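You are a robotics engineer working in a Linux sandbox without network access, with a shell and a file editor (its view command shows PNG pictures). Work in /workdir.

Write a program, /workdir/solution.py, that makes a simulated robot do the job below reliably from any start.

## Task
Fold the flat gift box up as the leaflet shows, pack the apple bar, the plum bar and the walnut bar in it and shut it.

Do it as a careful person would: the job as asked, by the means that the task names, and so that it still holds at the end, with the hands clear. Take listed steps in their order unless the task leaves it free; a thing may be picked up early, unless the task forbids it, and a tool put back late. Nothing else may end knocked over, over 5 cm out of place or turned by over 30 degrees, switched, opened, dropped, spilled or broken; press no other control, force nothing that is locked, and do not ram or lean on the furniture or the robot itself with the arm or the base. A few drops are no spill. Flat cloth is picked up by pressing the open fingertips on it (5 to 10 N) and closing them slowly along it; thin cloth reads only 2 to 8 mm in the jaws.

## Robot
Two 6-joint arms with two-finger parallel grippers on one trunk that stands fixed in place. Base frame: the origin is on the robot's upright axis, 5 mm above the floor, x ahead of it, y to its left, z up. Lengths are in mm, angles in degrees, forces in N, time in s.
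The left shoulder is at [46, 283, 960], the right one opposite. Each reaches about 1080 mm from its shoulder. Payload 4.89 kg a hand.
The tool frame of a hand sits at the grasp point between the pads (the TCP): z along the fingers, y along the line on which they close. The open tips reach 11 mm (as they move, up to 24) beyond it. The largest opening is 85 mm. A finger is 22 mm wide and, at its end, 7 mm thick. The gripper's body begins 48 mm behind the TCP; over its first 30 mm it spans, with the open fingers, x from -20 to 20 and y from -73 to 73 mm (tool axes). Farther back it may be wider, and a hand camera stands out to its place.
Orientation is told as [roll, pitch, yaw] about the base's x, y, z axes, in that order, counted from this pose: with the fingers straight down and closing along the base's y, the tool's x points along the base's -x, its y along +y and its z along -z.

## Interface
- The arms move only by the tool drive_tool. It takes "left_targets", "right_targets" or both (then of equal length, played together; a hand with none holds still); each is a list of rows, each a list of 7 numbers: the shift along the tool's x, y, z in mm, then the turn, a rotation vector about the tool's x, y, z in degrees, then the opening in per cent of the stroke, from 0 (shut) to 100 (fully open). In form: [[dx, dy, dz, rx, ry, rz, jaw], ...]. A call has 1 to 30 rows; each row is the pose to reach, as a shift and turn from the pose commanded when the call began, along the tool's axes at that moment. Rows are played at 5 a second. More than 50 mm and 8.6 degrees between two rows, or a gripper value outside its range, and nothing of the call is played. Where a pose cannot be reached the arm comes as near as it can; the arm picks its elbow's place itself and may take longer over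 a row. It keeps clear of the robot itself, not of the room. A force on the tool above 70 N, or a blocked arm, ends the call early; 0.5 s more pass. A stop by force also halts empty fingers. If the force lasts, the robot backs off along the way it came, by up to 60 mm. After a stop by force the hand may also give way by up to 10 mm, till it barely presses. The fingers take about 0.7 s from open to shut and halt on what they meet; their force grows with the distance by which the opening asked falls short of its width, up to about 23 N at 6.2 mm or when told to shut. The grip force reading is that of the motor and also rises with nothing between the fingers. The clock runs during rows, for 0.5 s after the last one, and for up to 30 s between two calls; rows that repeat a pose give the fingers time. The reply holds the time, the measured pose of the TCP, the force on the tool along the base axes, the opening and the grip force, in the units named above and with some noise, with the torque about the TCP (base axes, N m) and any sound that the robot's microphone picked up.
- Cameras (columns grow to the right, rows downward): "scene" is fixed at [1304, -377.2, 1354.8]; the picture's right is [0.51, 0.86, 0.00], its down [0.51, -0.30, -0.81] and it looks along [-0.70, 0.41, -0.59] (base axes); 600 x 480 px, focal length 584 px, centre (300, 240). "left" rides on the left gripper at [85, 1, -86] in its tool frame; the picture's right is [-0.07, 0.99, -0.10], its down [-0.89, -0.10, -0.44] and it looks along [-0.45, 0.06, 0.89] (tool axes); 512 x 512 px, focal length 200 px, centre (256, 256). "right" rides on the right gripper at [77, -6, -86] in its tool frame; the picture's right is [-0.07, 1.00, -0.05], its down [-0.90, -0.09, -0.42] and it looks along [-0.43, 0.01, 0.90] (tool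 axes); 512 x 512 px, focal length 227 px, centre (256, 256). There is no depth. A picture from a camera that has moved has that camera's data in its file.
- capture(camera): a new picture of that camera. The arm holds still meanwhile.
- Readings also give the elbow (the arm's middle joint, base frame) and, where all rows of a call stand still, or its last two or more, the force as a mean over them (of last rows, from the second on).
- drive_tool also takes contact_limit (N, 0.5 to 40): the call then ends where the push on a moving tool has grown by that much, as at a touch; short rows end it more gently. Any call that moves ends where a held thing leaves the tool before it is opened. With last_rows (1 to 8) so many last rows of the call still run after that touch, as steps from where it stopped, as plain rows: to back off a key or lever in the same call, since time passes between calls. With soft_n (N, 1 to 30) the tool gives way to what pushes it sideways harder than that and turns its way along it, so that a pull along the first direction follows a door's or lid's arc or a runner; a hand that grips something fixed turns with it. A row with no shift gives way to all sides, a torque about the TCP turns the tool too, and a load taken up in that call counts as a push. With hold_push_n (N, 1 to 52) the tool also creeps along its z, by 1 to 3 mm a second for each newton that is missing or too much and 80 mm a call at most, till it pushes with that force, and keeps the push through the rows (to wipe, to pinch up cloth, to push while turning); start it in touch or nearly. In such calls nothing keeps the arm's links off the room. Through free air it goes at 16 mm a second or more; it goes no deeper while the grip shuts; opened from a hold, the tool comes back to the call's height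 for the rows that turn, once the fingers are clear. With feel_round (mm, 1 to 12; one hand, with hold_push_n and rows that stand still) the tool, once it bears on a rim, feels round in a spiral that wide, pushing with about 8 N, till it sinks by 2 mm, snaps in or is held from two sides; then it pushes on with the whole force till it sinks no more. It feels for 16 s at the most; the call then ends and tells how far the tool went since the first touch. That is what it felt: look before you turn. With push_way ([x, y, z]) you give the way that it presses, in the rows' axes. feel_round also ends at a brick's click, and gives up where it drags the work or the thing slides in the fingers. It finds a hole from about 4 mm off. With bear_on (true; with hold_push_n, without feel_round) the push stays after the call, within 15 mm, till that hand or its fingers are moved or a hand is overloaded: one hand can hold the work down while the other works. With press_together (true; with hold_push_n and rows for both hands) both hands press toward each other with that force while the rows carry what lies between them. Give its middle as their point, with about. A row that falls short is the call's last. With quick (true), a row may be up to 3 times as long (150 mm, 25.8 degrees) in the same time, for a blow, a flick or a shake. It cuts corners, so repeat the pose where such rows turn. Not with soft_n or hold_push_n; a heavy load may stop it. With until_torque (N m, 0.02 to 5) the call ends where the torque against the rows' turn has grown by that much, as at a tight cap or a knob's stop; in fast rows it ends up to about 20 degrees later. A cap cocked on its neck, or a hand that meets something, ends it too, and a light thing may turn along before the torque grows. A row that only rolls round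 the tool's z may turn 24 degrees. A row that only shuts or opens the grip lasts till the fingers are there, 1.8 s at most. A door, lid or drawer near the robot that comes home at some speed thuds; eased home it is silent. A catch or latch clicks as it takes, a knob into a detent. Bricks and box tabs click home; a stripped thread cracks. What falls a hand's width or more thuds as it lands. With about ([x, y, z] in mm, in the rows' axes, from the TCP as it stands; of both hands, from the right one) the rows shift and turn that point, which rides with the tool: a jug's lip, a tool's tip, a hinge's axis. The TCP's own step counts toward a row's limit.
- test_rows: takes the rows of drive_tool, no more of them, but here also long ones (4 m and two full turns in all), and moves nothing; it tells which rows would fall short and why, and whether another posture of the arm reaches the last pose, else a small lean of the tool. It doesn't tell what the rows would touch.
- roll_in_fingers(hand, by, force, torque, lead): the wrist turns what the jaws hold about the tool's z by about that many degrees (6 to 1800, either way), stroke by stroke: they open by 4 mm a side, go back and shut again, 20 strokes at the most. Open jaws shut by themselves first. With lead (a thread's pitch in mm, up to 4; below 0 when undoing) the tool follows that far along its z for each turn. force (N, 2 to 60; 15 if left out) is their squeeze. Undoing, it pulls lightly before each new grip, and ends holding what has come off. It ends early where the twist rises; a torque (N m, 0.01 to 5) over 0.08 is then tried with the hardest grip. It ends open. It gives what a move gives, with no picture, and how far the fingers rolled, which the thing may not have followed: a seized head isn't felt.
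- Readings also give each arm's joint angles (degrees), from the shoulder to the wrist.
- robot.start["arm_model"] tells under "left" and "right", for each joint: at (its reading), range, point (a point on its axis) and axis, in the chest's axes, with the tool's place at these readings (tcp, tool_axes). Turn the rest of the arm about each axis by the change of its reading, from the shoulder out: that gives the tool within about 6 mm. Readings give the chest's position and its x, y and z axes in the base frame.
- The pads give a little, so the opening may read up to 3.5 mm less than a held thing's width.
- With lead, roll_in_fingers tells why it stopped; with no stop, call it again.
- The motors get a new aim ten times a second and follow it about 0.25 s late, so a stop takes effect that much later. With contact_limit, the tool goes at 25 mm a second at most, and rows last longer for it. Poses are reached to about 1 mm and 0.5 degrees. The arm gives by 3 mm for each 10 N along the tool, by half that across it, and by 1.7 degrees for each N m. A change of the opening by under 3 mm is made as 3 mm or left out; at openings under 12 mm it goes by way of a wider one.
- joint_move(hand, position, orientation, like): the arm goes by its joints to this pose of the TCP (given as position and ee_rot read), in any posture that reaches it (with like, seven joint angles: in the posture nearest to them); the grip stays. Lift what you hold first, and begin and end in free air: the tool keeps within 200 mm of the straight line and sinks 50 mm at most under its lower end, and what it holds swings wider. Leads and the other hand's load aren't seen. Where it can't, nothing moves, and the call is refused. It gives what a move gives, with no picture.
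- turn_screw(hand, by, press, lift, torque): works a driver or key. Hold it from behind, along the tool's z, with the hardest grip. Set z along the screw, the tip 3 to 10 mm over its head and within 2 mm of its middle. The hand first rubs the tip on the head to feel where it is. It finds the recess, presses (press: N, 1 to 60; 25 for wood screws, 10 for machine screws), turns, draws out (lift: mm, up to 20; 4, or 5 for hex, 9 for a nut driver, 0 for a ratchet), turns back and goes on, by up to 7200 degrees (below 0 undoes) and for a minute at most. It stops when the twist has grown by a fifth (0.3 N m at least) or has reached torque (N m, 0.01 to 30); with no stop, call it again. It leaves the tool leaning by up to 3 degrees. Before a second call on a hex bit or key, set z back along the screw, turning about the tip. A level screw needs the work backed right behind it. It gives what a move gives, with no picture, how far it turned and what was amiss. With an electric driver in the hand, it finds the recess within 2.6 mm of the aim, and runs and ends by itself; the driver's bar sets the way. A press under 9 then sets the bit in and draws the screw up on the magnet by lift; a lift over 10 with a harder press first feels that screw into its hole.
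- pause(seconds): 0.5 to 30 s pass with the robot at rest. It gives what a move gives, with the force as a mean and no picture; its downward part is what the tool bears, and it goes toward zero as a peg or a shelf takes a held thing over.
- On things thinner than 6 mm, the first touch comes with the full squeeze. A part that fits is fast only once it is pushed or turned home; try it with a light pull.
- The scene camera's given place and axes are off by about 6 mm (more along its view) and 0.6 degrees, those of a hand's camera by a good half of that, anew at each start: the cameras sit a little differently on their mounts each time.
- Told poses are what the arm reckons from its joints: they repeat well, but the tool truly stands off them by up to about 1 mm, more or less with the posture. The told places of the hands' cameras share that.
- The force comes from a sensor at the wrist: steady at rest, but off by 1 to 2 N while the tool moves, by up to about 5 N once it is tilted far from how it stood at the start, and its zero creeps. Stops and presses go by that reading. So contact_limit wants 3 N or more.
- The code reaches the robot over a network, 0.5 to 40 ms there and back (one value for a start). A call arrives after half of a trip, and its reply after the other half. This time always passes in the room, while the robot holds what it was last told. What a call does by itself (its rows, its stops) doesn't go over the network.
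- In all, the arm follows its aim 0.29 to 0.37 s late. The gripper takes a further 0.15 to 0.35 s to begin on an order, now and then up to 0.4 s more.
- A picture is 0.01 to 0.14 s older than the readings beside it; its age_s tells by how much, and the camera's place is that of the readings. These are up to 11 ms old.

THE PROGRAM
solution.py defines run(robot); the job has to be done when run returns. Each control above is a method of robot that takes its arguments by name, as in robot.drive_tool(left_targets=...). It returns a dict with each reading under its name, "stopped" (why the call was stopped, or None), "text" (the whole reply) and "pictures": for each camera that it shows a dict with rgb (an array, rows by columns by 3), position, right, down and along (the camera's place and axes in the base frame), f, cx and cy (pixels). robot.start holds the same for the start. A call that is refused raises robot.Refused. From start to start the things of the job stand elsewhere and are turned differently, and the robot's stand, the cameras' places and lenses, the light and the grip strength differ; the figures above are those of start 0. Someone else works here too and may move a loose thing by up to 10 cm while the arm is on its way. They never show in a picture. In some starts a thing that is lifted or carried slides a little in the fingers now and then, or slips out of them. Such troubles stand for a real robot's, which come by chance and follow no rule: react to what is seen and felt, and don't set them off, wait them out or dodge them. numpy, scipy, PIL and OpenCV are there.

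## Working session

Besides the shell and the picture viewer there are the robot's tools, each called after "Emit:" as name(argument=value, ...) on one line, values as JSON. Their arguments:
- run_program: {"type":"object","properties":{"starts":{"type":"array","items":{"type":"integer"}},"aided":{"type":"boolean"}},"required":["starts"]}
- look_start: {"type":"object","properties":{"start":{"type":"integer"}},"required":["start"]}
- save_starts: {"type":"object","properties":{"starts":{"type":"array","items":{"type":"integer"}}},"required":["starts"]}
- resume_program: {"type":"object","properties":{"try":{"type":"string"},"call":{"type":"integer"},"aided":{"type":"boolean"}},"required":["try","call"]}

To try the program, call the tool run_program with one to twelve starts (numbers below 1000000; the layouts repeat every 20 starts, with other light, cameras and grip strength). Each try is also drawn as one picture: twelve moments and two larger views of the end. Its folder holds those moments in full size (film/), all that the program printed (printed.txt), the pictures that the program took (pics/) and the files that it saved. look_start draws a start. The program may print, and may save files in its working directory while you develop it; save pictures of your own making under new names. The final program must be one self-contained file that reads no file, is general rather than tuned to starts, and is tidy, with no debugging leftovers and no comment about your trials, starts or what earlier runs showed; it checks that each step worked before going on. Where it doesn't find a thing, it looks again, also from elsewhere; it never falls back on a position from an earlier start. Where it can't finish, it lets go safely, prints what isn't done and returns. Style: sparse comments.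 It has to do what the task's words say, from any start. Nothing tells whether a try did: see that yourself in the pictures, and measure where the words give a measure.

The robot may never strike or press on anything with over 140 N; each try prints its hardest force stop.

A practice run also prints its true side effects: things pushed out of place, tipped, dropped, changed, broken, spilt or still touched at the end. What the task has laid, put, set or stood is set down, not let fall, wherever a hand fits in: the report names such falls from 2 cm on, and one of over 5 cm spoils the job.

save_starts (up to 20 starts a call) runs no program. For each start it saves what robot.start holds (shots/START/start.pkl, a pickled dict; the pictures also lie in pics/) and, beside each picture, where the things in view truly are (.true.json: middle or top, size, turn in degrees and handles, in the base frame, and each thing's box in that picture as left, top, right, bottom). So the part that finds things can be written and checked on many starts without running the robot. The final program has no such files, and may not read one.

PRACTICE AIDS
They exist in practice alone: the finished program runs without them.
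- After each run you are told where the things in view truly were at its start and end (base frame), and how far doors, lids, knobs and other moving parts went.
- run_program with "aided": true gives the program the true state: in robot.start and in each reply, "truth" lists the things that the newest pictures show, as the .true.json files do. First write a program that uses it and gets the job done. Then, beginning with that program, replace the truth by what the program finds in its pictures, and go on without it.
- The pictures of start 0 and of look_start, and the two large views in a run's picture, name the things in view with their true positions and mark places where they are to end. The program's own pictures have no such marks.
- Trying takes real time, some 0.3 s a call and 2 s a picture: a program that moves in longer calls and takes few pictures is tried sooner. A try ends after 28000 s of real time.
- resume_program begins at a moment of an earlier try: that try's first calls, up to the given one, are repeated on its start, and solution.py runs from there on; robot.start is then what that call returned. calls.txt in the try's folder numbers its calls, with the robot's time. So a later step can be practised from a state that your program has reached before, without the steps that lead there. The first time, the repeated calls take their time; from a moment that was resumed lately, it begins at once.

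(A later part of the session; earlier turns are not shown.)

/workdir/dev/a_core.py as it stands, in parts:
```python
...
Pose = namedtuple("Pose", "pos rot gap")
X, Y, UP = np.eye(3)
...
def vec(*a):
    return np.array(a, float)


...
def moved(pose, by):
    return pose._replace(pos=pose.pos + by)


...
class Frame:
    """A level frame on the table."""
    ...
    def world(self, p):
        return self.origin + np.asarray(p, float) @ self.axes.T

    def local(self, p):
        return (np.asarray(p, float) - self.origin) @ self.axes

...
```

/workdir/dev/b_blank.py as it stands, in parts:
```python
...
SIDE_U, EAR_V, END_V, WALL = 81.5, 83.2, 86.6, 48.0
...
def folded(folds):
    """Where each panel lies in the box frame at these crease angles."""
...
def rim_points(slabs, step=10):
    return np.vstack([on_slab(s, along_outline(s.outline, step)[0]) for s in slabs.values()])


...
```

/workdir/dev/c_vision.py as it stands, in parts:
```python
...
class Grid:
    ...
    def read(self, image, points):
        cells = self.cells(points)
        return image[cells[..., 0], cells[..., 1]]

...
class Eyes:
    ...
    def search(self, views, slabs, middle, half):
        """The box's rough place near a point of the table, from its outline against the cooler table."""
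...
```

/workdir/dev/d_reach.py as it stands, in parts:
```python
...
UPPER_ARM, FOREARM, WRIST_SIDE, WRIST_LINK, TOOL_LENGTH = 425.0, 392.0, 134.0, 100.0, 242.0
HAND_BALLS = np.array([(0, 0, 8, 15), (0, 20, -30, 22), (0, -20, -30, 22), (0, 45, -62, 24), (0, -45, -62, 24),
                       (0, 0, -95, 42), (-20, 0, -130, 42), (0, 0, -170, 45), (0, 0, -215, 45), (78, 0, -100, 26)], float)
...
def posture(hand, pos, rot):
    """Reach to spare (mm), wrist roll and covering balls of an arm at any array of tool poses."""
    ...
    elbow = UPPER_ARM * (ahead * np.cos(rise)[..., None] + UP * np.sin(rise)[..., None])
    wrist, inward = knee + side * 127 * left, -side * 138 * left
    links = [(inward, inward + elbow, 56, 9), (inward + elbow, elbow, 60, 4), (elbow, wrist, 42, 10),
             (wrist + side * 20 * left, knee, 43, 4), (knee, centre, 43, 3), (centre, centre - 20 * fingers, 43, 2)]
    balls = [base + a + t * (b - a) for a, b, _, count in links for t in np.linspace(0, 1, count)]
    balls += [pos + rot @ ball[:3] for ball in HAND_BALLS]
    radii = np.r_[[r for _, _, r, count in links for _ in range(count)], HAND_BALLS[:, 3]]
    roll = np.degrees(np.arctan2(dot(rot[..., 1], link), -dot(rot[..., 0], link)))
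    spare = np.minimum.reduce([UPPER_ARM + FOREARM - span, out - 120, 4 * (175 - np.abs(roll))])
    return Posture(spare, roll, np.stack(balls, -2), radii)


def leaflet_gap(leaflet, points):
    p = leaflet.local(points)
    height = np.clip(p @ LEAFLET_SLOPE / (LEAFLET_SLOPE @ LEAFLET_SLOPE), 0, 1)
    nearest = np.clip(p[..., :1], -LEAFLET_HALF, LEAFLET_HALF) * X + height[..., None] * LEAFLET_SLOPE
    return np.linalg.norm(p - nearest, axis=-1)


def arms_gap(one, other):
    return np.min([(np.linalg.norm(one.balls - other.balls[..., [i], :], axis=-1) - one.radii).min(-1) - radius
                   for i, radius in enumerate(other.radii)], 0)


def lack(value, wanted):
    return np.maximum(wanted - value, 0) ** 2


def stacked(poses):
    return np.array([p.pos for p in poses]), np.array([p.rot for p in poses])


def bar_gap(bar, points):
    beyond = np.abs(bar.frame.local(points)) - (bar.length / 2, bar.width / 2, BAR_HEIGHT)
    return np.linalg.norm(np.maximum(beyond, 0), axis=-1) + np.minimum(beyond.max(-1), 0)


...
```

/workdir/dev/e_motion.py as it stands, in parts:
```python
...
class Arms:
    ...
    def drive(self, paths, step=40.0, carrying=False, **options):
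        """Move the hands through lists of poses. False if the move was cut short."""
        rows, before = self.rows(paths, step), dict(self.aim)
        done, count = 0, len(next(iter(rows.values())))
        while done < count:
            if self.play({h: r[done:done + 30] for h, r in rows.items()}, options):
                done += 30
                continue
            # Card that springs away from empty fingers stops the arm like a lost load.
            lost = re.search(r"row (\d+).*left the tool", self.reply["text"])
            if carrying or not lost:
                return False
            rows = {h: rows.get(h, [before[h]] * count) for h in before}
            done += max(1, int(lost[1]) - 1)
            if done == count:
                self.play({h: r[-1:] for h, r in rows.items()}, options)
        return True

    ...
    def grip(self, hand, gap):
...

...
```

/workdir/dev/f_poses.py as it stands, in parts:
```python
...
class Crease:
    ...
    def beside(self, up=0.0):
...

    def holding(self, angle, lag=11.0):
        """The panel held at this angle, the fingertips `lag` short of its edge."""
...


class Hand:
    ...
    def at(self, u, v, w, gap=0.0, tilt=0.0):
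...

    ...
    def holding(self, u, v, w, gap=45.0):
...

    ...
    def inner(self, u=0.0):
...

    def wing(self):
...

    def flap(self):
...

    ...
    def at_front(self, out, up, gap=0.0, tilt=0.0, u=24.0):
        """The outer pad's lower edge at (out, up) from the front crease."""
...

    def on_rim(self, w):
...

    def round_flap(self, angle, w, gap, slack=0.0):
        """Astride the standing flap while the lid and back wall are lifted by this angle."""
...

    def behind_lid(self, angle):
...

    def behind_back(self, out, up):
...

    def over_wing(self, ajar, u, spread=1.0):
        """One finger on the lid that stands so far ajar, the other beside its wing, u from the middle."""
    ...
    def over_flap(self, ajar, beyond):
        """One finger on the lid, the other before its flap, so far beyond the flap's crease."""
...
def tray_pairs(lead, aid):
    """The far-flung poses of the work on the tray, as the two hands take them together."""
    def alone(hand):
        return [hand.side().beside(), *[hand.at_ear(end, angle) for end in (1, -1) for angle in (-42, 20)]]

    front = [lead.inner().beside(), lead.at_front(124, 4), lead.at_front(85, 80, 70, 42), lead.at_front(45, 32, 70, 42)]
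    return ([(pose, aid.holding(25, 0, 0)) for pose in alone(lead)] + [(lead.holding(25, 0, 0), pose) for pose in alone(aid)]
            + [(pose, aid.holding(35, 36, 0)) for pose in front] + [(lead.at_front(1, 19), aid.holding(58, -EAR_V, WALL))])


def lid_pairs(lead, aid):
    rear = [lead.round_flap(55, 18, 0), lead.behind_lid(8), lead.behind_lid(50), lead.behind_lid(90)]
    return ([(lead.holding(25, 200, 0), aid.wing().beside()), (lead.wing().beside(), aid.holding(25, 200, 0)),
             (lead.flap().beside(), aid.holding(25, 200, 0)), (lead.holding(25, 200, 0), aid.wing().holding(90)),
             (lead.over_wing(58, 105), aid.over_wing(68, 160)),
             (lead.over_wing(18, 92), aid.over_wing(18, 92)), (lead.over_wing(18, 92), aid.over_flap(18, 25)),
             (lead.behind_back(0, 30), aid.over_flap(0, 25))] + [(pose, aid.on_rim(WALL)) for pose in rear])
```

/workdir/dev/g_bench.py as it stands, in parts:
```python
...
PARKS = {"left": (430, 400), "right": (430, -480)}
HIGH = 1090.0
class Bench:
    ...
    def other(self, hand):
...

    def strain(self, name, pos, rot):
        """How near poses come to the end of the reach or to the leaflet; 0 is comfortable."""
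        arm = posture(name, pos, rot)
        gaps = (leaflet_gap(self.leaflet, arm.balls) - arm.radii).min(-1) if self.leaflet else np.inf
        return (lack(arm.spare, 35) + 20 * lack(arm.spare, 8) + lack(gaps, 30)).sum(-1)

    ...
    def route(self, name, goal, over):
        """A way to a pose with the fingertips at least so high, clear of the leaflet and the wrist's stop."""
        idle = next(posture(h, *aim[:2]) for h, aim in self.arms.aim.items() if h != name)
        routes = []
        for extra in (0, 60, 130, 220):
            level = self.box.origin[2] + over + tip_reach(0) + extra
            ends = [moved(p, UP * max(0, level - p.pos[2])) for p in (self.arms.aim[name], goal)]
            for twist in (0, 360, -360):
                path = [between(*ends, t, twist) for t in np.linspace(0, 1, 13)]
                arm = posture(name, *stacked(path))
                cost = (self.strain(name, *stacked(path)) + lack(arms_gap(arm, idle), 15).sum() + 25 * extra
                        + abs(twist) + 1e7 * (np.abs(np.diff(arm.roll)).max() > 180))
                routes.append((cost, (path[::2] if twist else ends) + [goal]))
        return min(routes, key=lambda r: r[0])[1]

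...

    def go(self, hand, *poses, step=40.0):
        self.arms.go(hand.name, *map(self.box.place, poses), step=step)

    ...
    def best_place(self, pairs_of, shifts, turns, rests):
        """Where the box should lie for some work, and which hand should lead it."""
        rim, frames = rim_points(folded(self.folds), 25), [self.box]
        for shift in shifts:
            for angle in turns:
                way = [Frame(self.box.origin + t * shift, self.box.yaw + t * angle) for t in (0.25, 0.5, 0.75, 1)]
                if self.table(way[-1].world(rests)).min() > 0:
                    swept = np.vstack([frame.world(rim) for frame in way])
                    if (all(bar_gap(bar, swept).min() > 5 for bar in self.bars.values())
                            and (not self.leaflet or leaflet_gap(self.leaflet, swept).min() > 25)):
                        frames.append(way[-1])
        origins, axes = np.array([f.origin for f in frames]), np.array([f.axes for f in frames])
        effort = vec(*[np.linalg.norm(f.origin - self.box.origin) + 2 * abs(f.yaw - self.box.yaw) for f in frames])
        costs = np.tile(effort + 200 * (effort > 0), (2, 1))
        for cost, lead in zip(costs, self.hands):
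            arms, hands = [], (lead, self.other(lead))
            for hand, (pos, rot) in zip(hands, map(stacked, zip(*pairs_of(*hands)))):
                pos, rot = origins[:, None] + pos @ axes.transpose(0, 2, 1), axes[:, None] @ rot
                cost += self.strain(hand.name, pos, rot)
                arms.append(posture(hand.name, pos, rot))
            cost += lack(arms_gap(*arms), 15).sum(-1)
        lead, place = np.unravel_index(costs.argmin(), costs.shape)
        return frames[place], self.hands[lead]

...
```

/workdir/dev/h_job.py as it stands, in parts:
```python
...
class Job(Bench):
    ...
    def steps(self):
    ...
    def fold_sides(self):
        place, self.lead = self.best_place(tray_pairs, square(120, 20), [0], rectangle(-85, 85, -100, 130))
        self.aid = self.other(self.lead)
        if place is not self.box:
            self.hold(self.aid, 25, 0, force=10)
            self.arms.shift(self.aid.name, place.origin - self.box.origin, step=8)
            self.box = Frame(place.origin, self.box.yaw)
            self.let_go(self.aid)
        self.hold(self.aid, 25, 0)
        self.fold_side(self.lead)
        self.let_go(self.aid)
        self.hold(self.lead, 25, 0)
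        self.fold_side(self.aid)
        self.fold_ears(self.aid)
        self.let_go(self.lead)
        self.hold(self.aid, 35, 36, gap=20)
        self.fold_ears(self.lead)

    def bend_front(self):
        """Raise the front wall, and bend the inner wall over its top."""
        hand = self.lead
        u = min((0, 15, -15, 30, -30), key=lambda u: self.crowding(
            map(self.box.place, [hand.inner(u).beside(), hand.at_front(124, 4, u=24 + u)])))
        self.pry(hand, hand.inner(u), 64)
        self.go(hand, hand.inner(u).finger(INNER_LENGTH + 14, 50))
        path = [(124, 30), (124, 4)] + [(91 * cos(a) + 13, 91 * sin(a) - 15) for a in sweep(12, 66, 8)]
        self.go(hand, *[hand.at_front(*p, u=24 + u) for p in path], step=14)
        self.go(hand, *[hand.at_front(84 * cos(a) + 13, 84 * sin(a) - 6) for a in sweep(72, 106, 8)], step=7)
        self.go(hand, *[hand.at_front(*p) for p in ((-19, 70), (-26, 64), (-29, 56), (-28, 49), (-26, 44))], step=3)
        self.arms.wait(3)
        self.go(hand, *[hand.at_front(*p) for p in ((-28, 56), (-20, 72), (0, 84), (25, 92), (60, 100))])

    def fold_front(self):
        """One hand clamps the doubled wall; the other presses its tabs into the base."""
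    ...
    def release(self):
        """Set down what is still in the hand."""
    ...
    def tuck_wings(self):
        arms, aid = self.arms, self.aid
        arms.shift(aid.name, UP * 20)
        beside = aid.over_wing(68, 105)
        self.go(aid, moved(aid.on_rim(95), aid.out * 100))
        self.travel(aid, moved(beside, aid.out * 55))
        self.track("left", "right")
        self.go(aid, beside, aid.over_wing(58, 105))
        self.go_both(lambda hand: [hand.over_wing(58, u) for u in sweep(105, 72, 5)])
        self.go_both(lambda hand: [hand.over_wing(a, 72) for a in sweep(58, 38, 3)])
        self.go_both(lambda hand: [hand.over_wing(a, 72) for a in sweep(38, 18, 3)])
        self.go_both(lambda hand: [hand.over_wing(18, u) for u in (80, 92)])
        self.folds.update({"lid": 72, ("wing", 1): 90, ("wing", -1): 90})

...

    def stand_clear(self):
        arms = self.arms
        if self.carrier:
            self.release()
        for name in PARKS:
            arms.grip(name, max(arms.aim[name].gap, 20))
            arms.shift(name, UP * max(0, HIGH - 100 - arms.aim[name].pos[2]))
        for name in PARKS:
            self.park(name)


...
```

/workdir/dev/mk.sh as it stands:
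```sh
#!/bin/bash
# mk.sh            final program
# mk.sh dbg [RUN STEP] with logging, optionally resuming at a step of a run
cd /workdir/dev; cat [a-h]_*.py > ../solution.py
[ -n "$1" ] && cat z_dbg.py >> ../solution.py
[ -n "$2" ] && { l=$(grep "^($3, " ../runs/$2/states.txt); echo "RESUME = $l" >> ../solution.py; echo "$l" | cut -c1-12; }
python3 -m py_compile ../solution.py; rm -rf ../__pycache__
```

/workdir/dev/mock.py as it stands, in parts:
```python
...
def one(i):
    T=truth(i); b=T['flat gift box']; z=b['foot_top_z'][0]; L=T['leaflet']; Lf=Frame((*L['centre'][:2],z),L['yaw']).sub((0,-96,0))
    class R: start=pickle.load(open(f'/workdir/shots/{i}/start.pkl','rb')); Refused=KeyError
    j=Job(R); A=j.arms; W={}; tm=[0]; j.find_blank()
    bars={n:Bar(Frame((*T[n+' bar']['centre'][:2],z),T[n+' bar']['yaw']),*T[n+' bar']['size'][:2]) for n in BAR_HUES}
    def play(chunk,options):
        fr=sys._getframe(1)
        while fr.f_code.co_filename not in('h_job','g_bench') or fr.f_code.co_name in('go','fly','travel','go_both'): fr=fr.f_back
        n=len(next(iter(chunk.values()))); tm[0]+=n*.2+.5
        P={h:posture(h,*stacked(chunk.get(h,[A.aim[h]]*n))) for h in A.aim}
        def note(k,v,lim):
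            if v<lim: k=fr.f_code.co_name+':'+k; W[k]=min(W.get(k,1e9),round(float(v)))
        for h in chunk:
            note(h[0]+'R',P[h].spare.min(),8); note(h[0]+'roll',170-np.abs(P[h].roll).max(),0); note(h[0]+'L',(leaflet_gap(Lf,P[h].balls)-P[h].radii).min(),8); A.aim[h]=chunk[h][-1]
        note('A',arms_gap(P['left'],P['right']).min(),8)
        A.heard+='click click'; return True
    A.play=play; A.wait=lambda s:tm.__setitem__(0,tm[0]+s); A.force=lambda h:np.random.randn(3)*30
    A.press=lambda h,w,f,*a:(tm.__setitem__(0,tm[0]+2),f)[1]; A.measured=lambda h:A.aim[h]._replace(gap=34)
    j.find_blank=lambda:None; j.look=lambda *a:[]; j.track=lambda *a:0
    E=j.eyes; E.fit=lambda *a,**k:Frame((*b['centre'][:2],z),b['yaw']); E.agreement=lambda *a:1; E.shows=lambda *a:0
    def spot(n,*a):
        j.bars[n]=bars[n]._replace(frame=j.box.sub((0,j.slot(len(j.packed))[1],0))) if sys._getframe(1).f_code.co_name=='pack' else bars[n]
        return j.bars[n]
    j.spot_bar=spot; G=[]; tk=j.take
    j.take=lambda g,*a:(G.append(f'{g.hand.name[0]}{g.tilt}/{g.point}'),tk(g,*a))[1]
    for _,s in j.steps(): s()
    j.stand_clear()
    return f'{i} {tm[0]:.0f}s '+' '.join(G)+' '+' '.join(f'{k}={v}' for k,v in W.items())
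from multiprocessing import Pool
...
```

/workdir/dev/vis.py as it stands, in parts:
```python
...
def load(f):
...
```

Emit:
run_program(starts=[19], aided=true)

```text
start 19: the program ran to its end; ended at 137 s after 363 calls; force stops 0; side effects: none; picture: runs/030_start19/film.png
truly, at the start (base frame, mm): flat gift box middle [658.0, 47.0, 747.0], turned -93.0 degrees; apple bar middle [444.0, 226.0, 755.0], turned -5.0 degrees; flat gift box inside top [659.0, 46.0, 749.0], turned -93.0 degrees; plum bar middle [606.0, 258.0, 755.0], turned 56.0 degrees; walnut bar middle [835.0, 303.0, 755.0], turned -179.0 degrees; leaflet middle [605.0, 422.0, 879.0], turned 12.0 degrees; flat gift box right front ear middle [540.0, -53.0, 747.0], turned to -0.0 degrees (shut 90.0, open 0.0); flat gift box right side middle [653.0, -59.0, 747.0], turned to 0.0 degrees (shut 90.0, open 0.0); flat gift box front wall middle [547.0, 52.0, 747.0], turned to -0.0 degrees (shut 90.0, open 0.0); flat gift box wall top middle [520.0, 53.0, 747.0], turned to -0.0 degrees (shut 90.0, open 0.0); flat gift box inner wall middle [493.0, 55.0, 747.0], turned to 0.0 degrees (shut 90.0, open 0.0); flat gift box right back ear middle [763.0, -64.0, 747.0], turned to 0.0 degrees (shut 90.0, open 0.0); flat gift box left front ear middle [551.0, 157.0, 747.0], turned to -0.0 degrees (shut 90.0, open 0.0); flat gift box back wall middle [768.0, 41.0, 747.0], turned to -0.0 degrees (shut 90.0, open 0.0); flat gift box left side middle [663.0, 152.0, 747.0], turned to 0.0 degrees (shut 90.0, open 0.0); flat gift box right lid wing middle [872.0, -60.0, 747.0], turned to 0.0 degrees (shut 90.0, open 0.0)
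truly, at the end (base frame, mm): flat gift box middle [658.0, 47.0, 747.0], turned -93.0 degrees; apple bar middle [444.0, 226.0, 755.0], turned -5.0 degrees; flat gift box inside top [659.0, 46.0, 749.0], turned -93.0 degrees; plum bar middle [606.0, 258.0, 755.0], turned 56.0 degrees; walnut bar middle [835.0, 303.0, 755.0], turned -179.0 degrees; flat gift box inner wall middle [493.0, 55.0, 747.0], turned to 0.0 degrees (shut 90.0, open 0.0); flat gift box wall top middle [520.0, 53.0, 747.0], turned to -0.0 degrees (shut 90.0, open 0.0); flat gift box right front ear middle [540.0, -53.0, 747.0], turned to -0.0 degrees (shut 90.0, open 0.0); flat gift box front wall middle [547.0, 52.0, 747.0], turned to -0.0 degrees (shut 90.0, open 0.0); flat gift box left front ear middle [551.0, 157.0, 747.0], turned to -0.0 degrees (shut 90.0, open 0.0); flat gift box right side middle [653.0, -59.0, 747.0], turned to 0.0 degrees (shut 90.0, open 0.0); flat gift box left side middle [663.0, 152.0, 747.0], turned to 0.0 degrees (shut 90.0, open 0.0); flat gift box right back ear middle [763.0, -64.0, 747.0], turned to 0.0 degrees (shut 90.0, open 0.0); flat gift box back wall middle [768.0, 41.0, 747.0], turned to -0.0 degrees (shut 90.0, open 0.0); flat gift box left back ear middle [773.0, 146.0, 747.0], turned to 0.0 degrees (shut 90.0, open 0.0)
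truly, parts that move: flat gift box right front ear turns from 90 (shut) to 0 (open) degrees: -0 at the start, -0 to -0 on the way, -0 at the end; flat gift box right side turns from 90 (shut) to 0 (open) degrees: 0 at the start, 0 to 0 on the way, 0 at the end; flat gift box front wall turns from 90 (shut) to 0 (open) degrees: -0 at the start, -0 to -0 on the way, -0 at the end; flat gift box wall top turns from 90 (shut) to 0 (open) degrees: -0 at the start, -0 to -0 on the way, -0 at the end; flat gift box inner wall turns from 90 (shut) to 0 (open) degrees: 0 at the start, 0 to 0 on the way, 0 at the end; flat gift box right back ear turns from 90 (shut) to 0 (open) degrees: 0 at the start, 0 to 0 on the way, 0 at the end; flat gift box left front ear turns from 90 (shut) to 0 (open) degrees: -0 at the start, -0 to -0 on the way, -0 at the end; flat gift box back wall turns from 90 (shut) to 0 (open) degrees: -0 at the start, -0 to -0 on the way, -0 at the end
10 the right hand was held up rt by 24.0 mm and 6.0 degrees)
right joints allow a turn about the tool's z of: [300.0, -50.0]
chest position: [0.1, -0.1, 960.1]
chest axes: [[1.0, -0.0001, 0.0], [0.0001, 1.0, 0.0], [0.0, 0.0, 1.0]]
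```

```bash
cd /workdir; cat > dev/old/calfit.py <<'E'
import pickle,glob,collections
for f in ('a_core','b_blank','c_vision','d_reach','f_poses'): exec(open(f'/workdir/dev/{f}.py').read())
o=pickle.load(open(sorted(glob.glob('/workdir/runs/*/cal.pkl'))[-1],'rb'))
R=collections.defaultdict(list)
for h,P,aim,t in o:
    m=re.search(r'\(row (\d+): ([^;]*);',t); P=[Pose(*p) for p in P]; oh='left' if h=='right' else 'right'
    k=int(m[1])-1 if m else 29
    if k==0: continue
    Q=posture(h,*stacked(P[:k+1])); O=posture(oh,*aim[oh][:2])
    D = np.linalg.norm(Q.balls[:,:, None]-O.balls, axis=-1)-Q.radii[:, None]-O.radii
    R[m[2] if m else 'ok'].append((h,Q,D,k))
for w,L in R.items():
    print(w,len(L))
    if 'other' in w or w=='ok':
        G=collections.defaultdict(list); part=lambda i:'UEFKWWH'[np.searchsorted([9,13,23,27,30,32],i,side='right')]
        for h,Q,D,k in L:
            _,i,j=np.unravel_index(D.argmin(),D.shape); G[''.join(sorted(part(i)+part(j)))].append(round(D.min()))
        for g,v in G.items(): print('  ',g,sorted(v)[:6] if w=='ok' else np.percentile(v,[0,25,50,75,100]).round().tolist(),len(v))
    else: print('  ',[(h[0],*Q.balls[-1,29].round().astype(int).tolist(),*Q.balls[-1,26].round().astype(int).tolist()[::2],round(Q.spare[-1])) for h,Q,D,k in L][:24])
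E
python3 dev/old/calfit.py
```

```text
the arm would meet the robot's body 63
   [('l', 220, 220, 1055, 147, 992, 21), ('l', 184, 198, 1007, 118, 941, 21), ('l', 198, 163, 1028, 116, 1028, 39), ('l', 167, 93, 1028, 101, 1028, 97), ('l', 201, 193, 1030, 126, 977, 26), ('r', 237, -240, 1055, 166, 987, 21), ('r', 236, -247, 1007, 165, 938, 14), ('r', 269, -261, 1028, 170, 1022, 6), ('r', 299, -356, 1053, 204, 1054, -11), ('r', 280, -283, 1030, 198, 973, 20), ('l', 170, -115, 1028, 127, 1010, 311), ('r', 172, -150, 1028, 96, 1015, 40), ('r', 167, -75, 1028, 104, 1028, 116), ('r', 226, -230, 1053, 130, 1049, -6), ('r', 240, -263, 1080, 142, 1066, -21), ('r', 157, -175, 1030, 91, 975, 23), ('l', 189, 76, 1028, 123, 1019, 123), ('l', 174, 0, 1028, 120, 1028, 194), ('r', 277, -298, 1007, 204, 939, 17), ('r', 299, -314, 1028, 200, 1026, 5), ('r', 249, -242, 1028, 151, 1028, 2), ('r', 307, -411, 1053, 221, 1056, -13), ('r', 284, -454, 1080, 214, 1099, -36), ('r', 310, -335, 1030, 228, 975, 23)]
ok 116
   HK [10, 23, 34, 36, 38, 39] 19
   HH [-60, -57, -54, -53, -51, -51] 89
   HW [2, 5, 6, 7] 4
   HU [43] 1
   KK [45] 1
   UW [23] 1
   KW [27] 1
the arm would meet the other arm 79
   HW [-18.0, -16.0, -9.0, -4.0, 9.0] 19
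   HH [-77.0, -47.0, -38.0, -28.0, -2.0] 39
   UW [3.0, 7.0, 12.0, 18.0, 27.0] 6
   KW [-15.0, -13.0, -8.0, -8.0, -2.0] 5
   HK [-7.0, 1.0, 1.0, 2.0, 4.0] 6
   KK [15.0, 16.0, 16.0, 17.0, 18.0] 3
   HU [18.0, 18.0, 18.0, 18.0, 18.0] 1
joint 3 at its end (1 is at the shoulder) 7
   [('l', 647, -252, 1221, 571, 1221, -7), ('l', 646, -302, 1058, 573, 1058, -9), ('l', 560, -319, 1221, 492, 1221, -7), ('l', 570, -358, 1058, 504, 1058, -9), ('l', 532, -369, 1099, 474, 1060, -6), ('l', 627, -276, 1221, 553, 1221, -13), ('l', 638, -304, 1058, 565, 1058, -6)]
joint 6 at its end (1 is at the shoulder) 1
   [('r', 315, -510, 1055, 250, 1068, -17)]
```

```bash
cd /workdir/dev; python3 - <<'E'
s=open('d_reach.py').read()
s=s.replace('''    spare = np.minimum.reduce([UPPER_ARM + FOREARM - span, out - 120, 4 * (175 - np.abs(roll))])''',
'''    trunk = base[0] + np.minimum(knee[..., 0], centre[..., 0]) - 130
    spare = np.minimum.reduce([UPPER_ARM + FOREARM - span, out - np.interp(up, [20, 130], [148, 95]), trunk,
                               4 * (175 - np.abs(roll))])''')
a=s.index('def arms_gap'); b=s.index('def lack')
s=s[:a]+'''def arms_gap(one, other):
    radii = one.radii + 14 * (np.arange(len(one.radii))[::-1] >= len(HAND_BALLS))
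    return np.min([(np.linalg.norm(one.balls - other.balls[..., [i], :], axis=-1) - radii).min(-1) - radius
                   for i, radius in enumerate(radii)], 0)


'''+s[b:]
open('d_reach.py','w').write(s)
s=open('g_bench.py').read()
a=s.index('        rim, frames = rim_points'); b=s.index('        for cost, lead in zip(costs')
s=s[:a]+'''        rim, frames, efforts = rim_points(folded(self.folds), 25), [self.box], [0]
        for shift, angle in product(shifts, turns):
            way = [Frame(self.box.origin + t * shift, self.box.yaw + t * angle) for t in (0.25, 0.5, 0.75, 1)]
            swept = np.array([frame.world(rim) for frame in way])
            if self.table(way[-1].world(rests)).min() > 0 and leaflet_gap(self.leaflet, swept).min() > 25:
                frames.append(way[-1])
                efforts.append(200 + np.linalg.norm(shift) + 2 * abs(angle)
                               + sum(3 * lack(bar_gap(bar, swept).min(-1), 5).sum() for bar in self.bars.values()))
        origins, axes = np.array([f.origin for f in frames]), np.array([f.axes for f in frames])
        costs = vec(efforts, efforts)
'''+s[b:]
s=s.replace("cost += lack(arms_gap(*arms), 15).sum(-1)","cost += 5 * lack(arms_gap(*arms), 15).sum(-1)")
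s=s.replace(".min(-1) if self.leaflet else np.inf",".min(-1)")
open('g_bench.py','w').write(s)
s=open('d_reach.py').read()
s=s.replace('''def leaflet_gap(leaflet, points):
''','''def leaflet_gap(leaflet, points):
    if leaflet is None:
        return np.full(points.shape[:-1], np.inf)
''')
open('d_reach.py','w').write(s)
s=open('h_job.py').read()
s=s.replace('''(25, 92), (60, 100))])
''','''(25, 92), (60, 100))])
        self.folds.update(front=50, inner=60)
''')
open('h_job.py','w').write(s)
s=open('f_poses.py').read()
s=s.replace("lead.at_front(85, 80, 70, 42), lead.at_front(45, 32, 70, 42)]","lead.at_front(75, 88, 50, 28),\n             lead.at_front(85, 80, 70, 42), lead.at_front(45, 32, 70, 42)]")
open('f_poses.py','w').write(s)
s=open('mock.py').read()
s=s.replace("    for _,s in j.steps(): s()","""    bp=j.best_place
    def best(*a):
        f,l=bp(*a); G.append('(%.0f %.0f %.0f %s)'%(*(f.origin-j.box.origin)[:2],f.yaw-j.box.yaw,l.name[0])); return f,l
    j.best_place=best
    for _,s in j.steps(): s()""").replace("{tm[0]:.0f}s ","").replace("min(),8)\n        A.heard","min(),5)\n        A.heard")
open('mock.py','w').write(s)
E
OMP_NUM_THREADS=1 python3 mock.py
```

```text
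0 (0 0 0 l) r0/0 l0/0 r0/0 (-50 0 15 l) 
1 (0 0 0 l) r0/0 l0/0 r0/0 (-150 0 0 l) 
2 (-20 -20 0 r) r0/0 r0/0 r0/0 (-25 25 -15 l) park:lL=-3 drag:lL=-8
3 (0 0 0 l) l0/0 r0/0 l0/0 (-25 25 0 r) 
4 (-40 0 0 l) l0/0 r-24/-12 r0/0 (-100 25 0 r) tuck_flap:A=4
5 (120 20 0 l) r0/0 r0/0 l0/0 (-100 25 -15 r) fold_front:A=2 park:lL=-1
6 (-20 20 0 r) r12/0 r0/0 r0/0 (0 0 0 l) 
7 (0 0 0 r) l0/0 l0/0 r0/0 (0 0 0 r) tuck_wings:lL=-30
8 (120 40 0 l) r0/0 r0/0 r0/0 (-100 100 -30 r) park:lL=3 hold:lL=-9 tuck_wings:lL=-26
9 (0 0 0 l) r0/0 r0/0 r12/12 (-100 0 0 r) 
10 (0 0 0 l) r-12/0 r0/0 r0/0 (-50 -25 0 l) pry:A=1 bend_front:A=3
11 (0 0 0 l) r0/0 r0/0 r-12/0 (-100 75 0 r) survey:lL=3 park:lL=7
12 (-60 0 0 l) r0/0 r0/0 r0/0 (-50 25 15 r) park:lL=5
13 (0 0 0 r) r0/0 r0/0 r0/0 (0 50 30 r) 
14 (0 0 0 l) r0/0 r0/0 l0/0 (-75 25 15 r) 
15 (120 -60 0 l) r0/0 r0/0 r0/0 (0 0 0 r) survey:lL=0 fold_front:lR=5 raise_back:A=4 tuck_flap:A=-1
16 (0 0 0 l) r0/0 r0/0 r12/0 (-125 -25 0 r) 
17 (0 0 0 l) r0/0 l0/0 r0/0 (-75 0 0 r) 
18 (0 0 0 l) r0/0 r0/0 r0/0 (-25 25 0 r) survey:lL=-13
19 (0 0 0 l) r0/0 r0/0 l-12/0 (-100 -25 15 l) 
```

```bash
cd /workdir/dev; sed -i 's/square(120, 20)/square(200, 20)/' h_job.py; python3 - <<'E'
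s=open('mock.py').read()
s=s.replace("        note('A',","""            g=leaflet_gap(Lf,P[h].balls)-P[h].radii
            if len(sys.argv)>1 and g.min()<5: r,k=np.unravel_index(g.argmin(),g.shape); print(i,fr.f_code.co_name,fr.f_lineno,h,'row',r,n,'ball',k,g.min().round(),j.box.local(chunk[h][r].pos).round(),Lf.local(P[h].balls[r,k]).round())
        note('A',""")
open('mock.py','w').write(s)
E
OMP_NUM_THREADS=1 python3 mock.py 2 5 7 8 11 15 18
```

```text
2 (-20 -20 0 r) r0/0 r0/0 r0/0 (-25 25 -15 l) park:lL=-3 drag:lL=-8
5 (160 -20 0 r) r0/0 r0/0 r0/0 (-125 75 -15 r) park:lL=3 drag:lL=1
7 (0 0 0 r) l0/0 l0/0 r0/0 (0 0 0 r) tuck_wings:lL=-30
8 (140 20 0 l) r0/0 r0/0 r0/0 (-125 125 -30 r) park:lL=8 hold:lL=-10 tuck_wings:lL=-23
11 (0 0 0 l) r0/0 r0/0 r-12/0 (-100 75 0 r) survey:lL=3 park:lL=7
15 (140 -80 0 l) r0/0 r0/0 r0/0 (0 0 0 r) survey:lL=0 raise_back:A=-13 tuck_flap:A=-4
18 (0 0 0 l) r0/0 r0/0 r0/0 (-25 25 0 r) survey:lL=-13
```

```bash
cd /workdir/dev; OMP_NUM_THREADS=1 python3 -u mock.py 2 5 7 8 11 15 18 | grep row
```

```text
5 park 64 left row 12 19 ball 32 3.0 [-527.  -61.  291.] [-151.  155.  283.]
2 park 64 left row 11 18 ball 32 -3.0 [467. 154. 285.] [-185.  151.  277.]
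2 drag 254 left row 5 21 ball 32 -8.0 [473. 148. 278.] [-180.  158.  270.]
5 drag 254 left row 5 20 ball 32 1.0 [-517.  -87.  277.] [-173.  137.  269.]
7 tuck_wings 300 left row 2 3 ball 23 -30.0 [-150.  -96.  115.] [-212.  135.  259.]
7 tuck_wings 301 left row 0 18 ball 23 -17.0 [-150.  -96.  140.] [-212.  135.  284.]
8 hold 29 left row 5 19 ball 32 -10.0 [-271. -181.  277.] [-116.  150.  269.]
8 tuck_wings 300 left row 2 3 ball 41 -23.0 [-150.  -96.  115.] [-92. 109. 183.]
8 tuck_wings 301 left row 0 20 ball 41 -9.0 [-150.  -96.  155.] [-92. 109. 223.]
11 survey 103 left row 0 12 ball 32 3.0 [-476.   49.  266.] [ -1. 129. 258.]
15 survey 103 left row 0 11 ball 33 -0.0 [-340.  283.  244.] [ 38. 133. 273.]
18 survey 103 left row 0 10 ball 32 -13.0 [-415.  -74.  252.] [-122.  139.  244.]
```

```bash
cd /workdir/dev; python3 - <<'E'
s=open('mock.py').read()
s=s.replace("        note('A',","""        g=arms_gap(P['left'],P['right'])
        if len(sys.argv)>1 and g.min()<3: print(i,fr.f_code.co_name,fr.f_lineno,'A row',g.argmin(),n,g.min().round(),[(h,j.box.local(c[g.argmin()].pos).round()) for h,c in chunk.items()])
        note('A',""")
open('mock.py','w').write(s)
s=open('g_bench.py').read()
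s=s.replace("25 * extra","4 * extra")
open('g_bench.py','w').write(s)
s=open('h_job.py').read()
s=s.replace("self.go(aid, moved(aid.on_rim(95), aid.out * 100))","self.go(aid, moved(aid.on_rim(80), aid.out * 40), aid.at(135, -EAR_V, 85))")
a=s.index('    def stand_clear(self)')
s=s[:a]+'''    def lift_off(self, name):
        arms = self.arms
        if self.carrier == name:
            self.release()
        arms.grip(name, max(arms.aim[name].gap, 20))
        arms.shift(name, UP * max(0, HIGH - 120 - arms.aim[name].pos[2]))

    def stand_clear(self):
        for move, name in product((self.lift_off, self.park), PARKS):
            try:
                move(name)
            except (Failed, self.arms.robot.Refused) as trouble:
                print(f"Could not take the {name} hand clear: {trouble}.")


def run(robot):
    job = Job(robot)
    steps = job.steps()
    for done, (_, step) in enumerate(steps):
        try:
            step()
        except (Failed, robot.Refused) as trouble:
            print(f"Stopped: {trouble}. Not done: {', '.join(what for what, _ in steps[done:])}.")
            break
    job.stand_clear()
'''
open('h_job.py','w').write(s)
s=open('e_motion.py').read()
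a=s.index('            # Card that springs away'); b=s.index('    def go(self')
s=s[:a]+'''            short = re.search(r"\\(row (\\d+):.*?short by ([\\d.]+) mm", self.reply["text"])
            # Card that springs away from empty fingers stops the arm like a lost load.
            lost = not carrying and re.search(r"row (\\d+).*left the tool", self.reply["text"])
            if not lost and (self.reply["stopped"] or not short or float(short[2]) > 25):
                return False
            rows = {h: rows.get(h, [before[h]] * count) for h in before}
            done += max(1, int(lost[1]) - 1) if lost else int(short[1])
            if lost and done == count:
                self.play({h: r[-1:] for h, r in rows.items()}, options)
        return True

'''+s[b:]
s=s.replace('''            rows = {h: rows.get(h, [before[h]] * count) for h in before}
''','''            if lost:
                rows = {h: rows.get(h, [before[h]] * count) for h in before}
''')
open('e_motion.py','w').write(s)
E
OMP_NUM_THREADS=1 python3 -u mock.py $(seq 0 19) | grep "row\|="; grep -B1 -A3 "short by" ../runs/028_start5/calls.txt | cut -c1-250 | head
```

```text
2 drag 254 left row 5 21 ball 32 3.0 [465. 144. 291.] [-174.  150.  283.]
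10 pry 49 A row 7 9 1.0 [('left', array([   0., -198.,   94.]))]
11 survey 103 left row 0 12 ball 32 3.0 [-476.   49.  266.] [ -1. 129. 258.]
15 survey 103 left row 0 11 ball 33 -0.0 [-340.  283.  244.] [ 38. 133. 273.]
15 raise_back 280 A row 8 10 -13.0 [('left', array([-50., -96., 104.]))]
15 raise_back 281 A row 0 15 -10.0 [('right', array([ 20., 353., 132.]))]
15 tuck_flap 318 A row 6 7 -4.0 [('left', array([-22., -46., 104.]))]
15 tuck_flap 319 A row 0 6 -4.0 [('left', array([-22., -46., 104.]))]
18 survey 103 left row 0 10 ball 32 -13.0 [-415.  -74.  252.] [-122.  139.  244.]
2 (-20 -20 0 r) r0/0 r0/0 r0/0 (-25 25 -15 l) drag:lL=3
4 (-40 0 0 l) l0/0 r-24/-12 r0/0 (-100 25 0 r) tuck_flap:A=4
10 (0 0 0 l) r-12/0 r0/0 r0/0 (-50 -25 0 l) pry:A=1 bend_front:A=3
11 (0 0 0 l) r0/0 r0/0 r-12/0 (-100 75 0 r) survey:lL=3
15 (140 -80 0 l) r0/0 r0/0 r0/0 (0 0 0 r) survey:lL=0 raise_back:A=-13 tuck_flap:A=-4
18 (0 0 0 l) r0/0 r0/0 r0/0 (-25 25 0 r) survey:lL=-13
```

```bash
cd /workdir/dev; python3 - <<'E'
s=open('f_poses.py').read()
a=s.index('def lid_pairs')
s=s[:a]+'''def lid_pairs(lead, aid):
    rear = [lead.flap().beside(75), lead.round_flap(55, 18, 0), lead.behind_lid(8), lead.behind_lid(90)]
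    return [(lead.holding(25, 200, 0), aid.wing().beside()), (lead.holding(25, 200, 0), aid.wing().holding(90)),
            (lead.wing().beside(), aid.holding(25, 200, 0)), (lead.flap().beside(), aid.holding(25, 200, 0)),
            *[(pose, aid.on_rim(w)) for pose, w in zip(rear, (80, WALL, WALL, WALL))],
            (lead.over_wing(58, 105), moved(aid.on_rim(80), aid.out * 40)),
            (lead.over_wing(58, 105), aid.over_wing(68, 160)), (lead.over_wing(18, 92), aid.over_wing(18, 92)),
            (lead.over_wing(18, 92), aid.over_flap(18, 25)), (lead.behind_back(0, 30), aid.over_flap(18, -6)),
            (lead.behind_back(0, 30), aid.over_flap(0, 25))]


'''
s=s.replace("front = [lead.inner().beside(), lead.at_front(124, 4),","front = [lead.inner().beside(), lead.inner().beside(70), lead.at_front(124, 4),")
open('f_poses.py','w').write(s)
E
OMP_NUM_THREADS=1 python3 -u mock.py | grep "row\|="; ./mk.sh dbg
```

```text
2 (-20 -20 0 r) r0/0 r0/0 r0/0 (-25 25 -15 l) drag:lL=3
8 (140 20 0 l) r0/0 r0/0 r0/0 (-75 100 -15 r) tuck_wings:lL=0 tuck_flap:lL=8
11 (0 0 0 l) r0/0 r0/0 r-12/0 (-125 100 0 r) survey:lL=3
15 (140 -80 0 l) r0/0 r0/0 r0/0 (0 50 0 l) survey:lL=0
18 (0 0 0 l) r0/0 r0/0 r0/0 (-25 25 0 r) survey:lL=-13
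```

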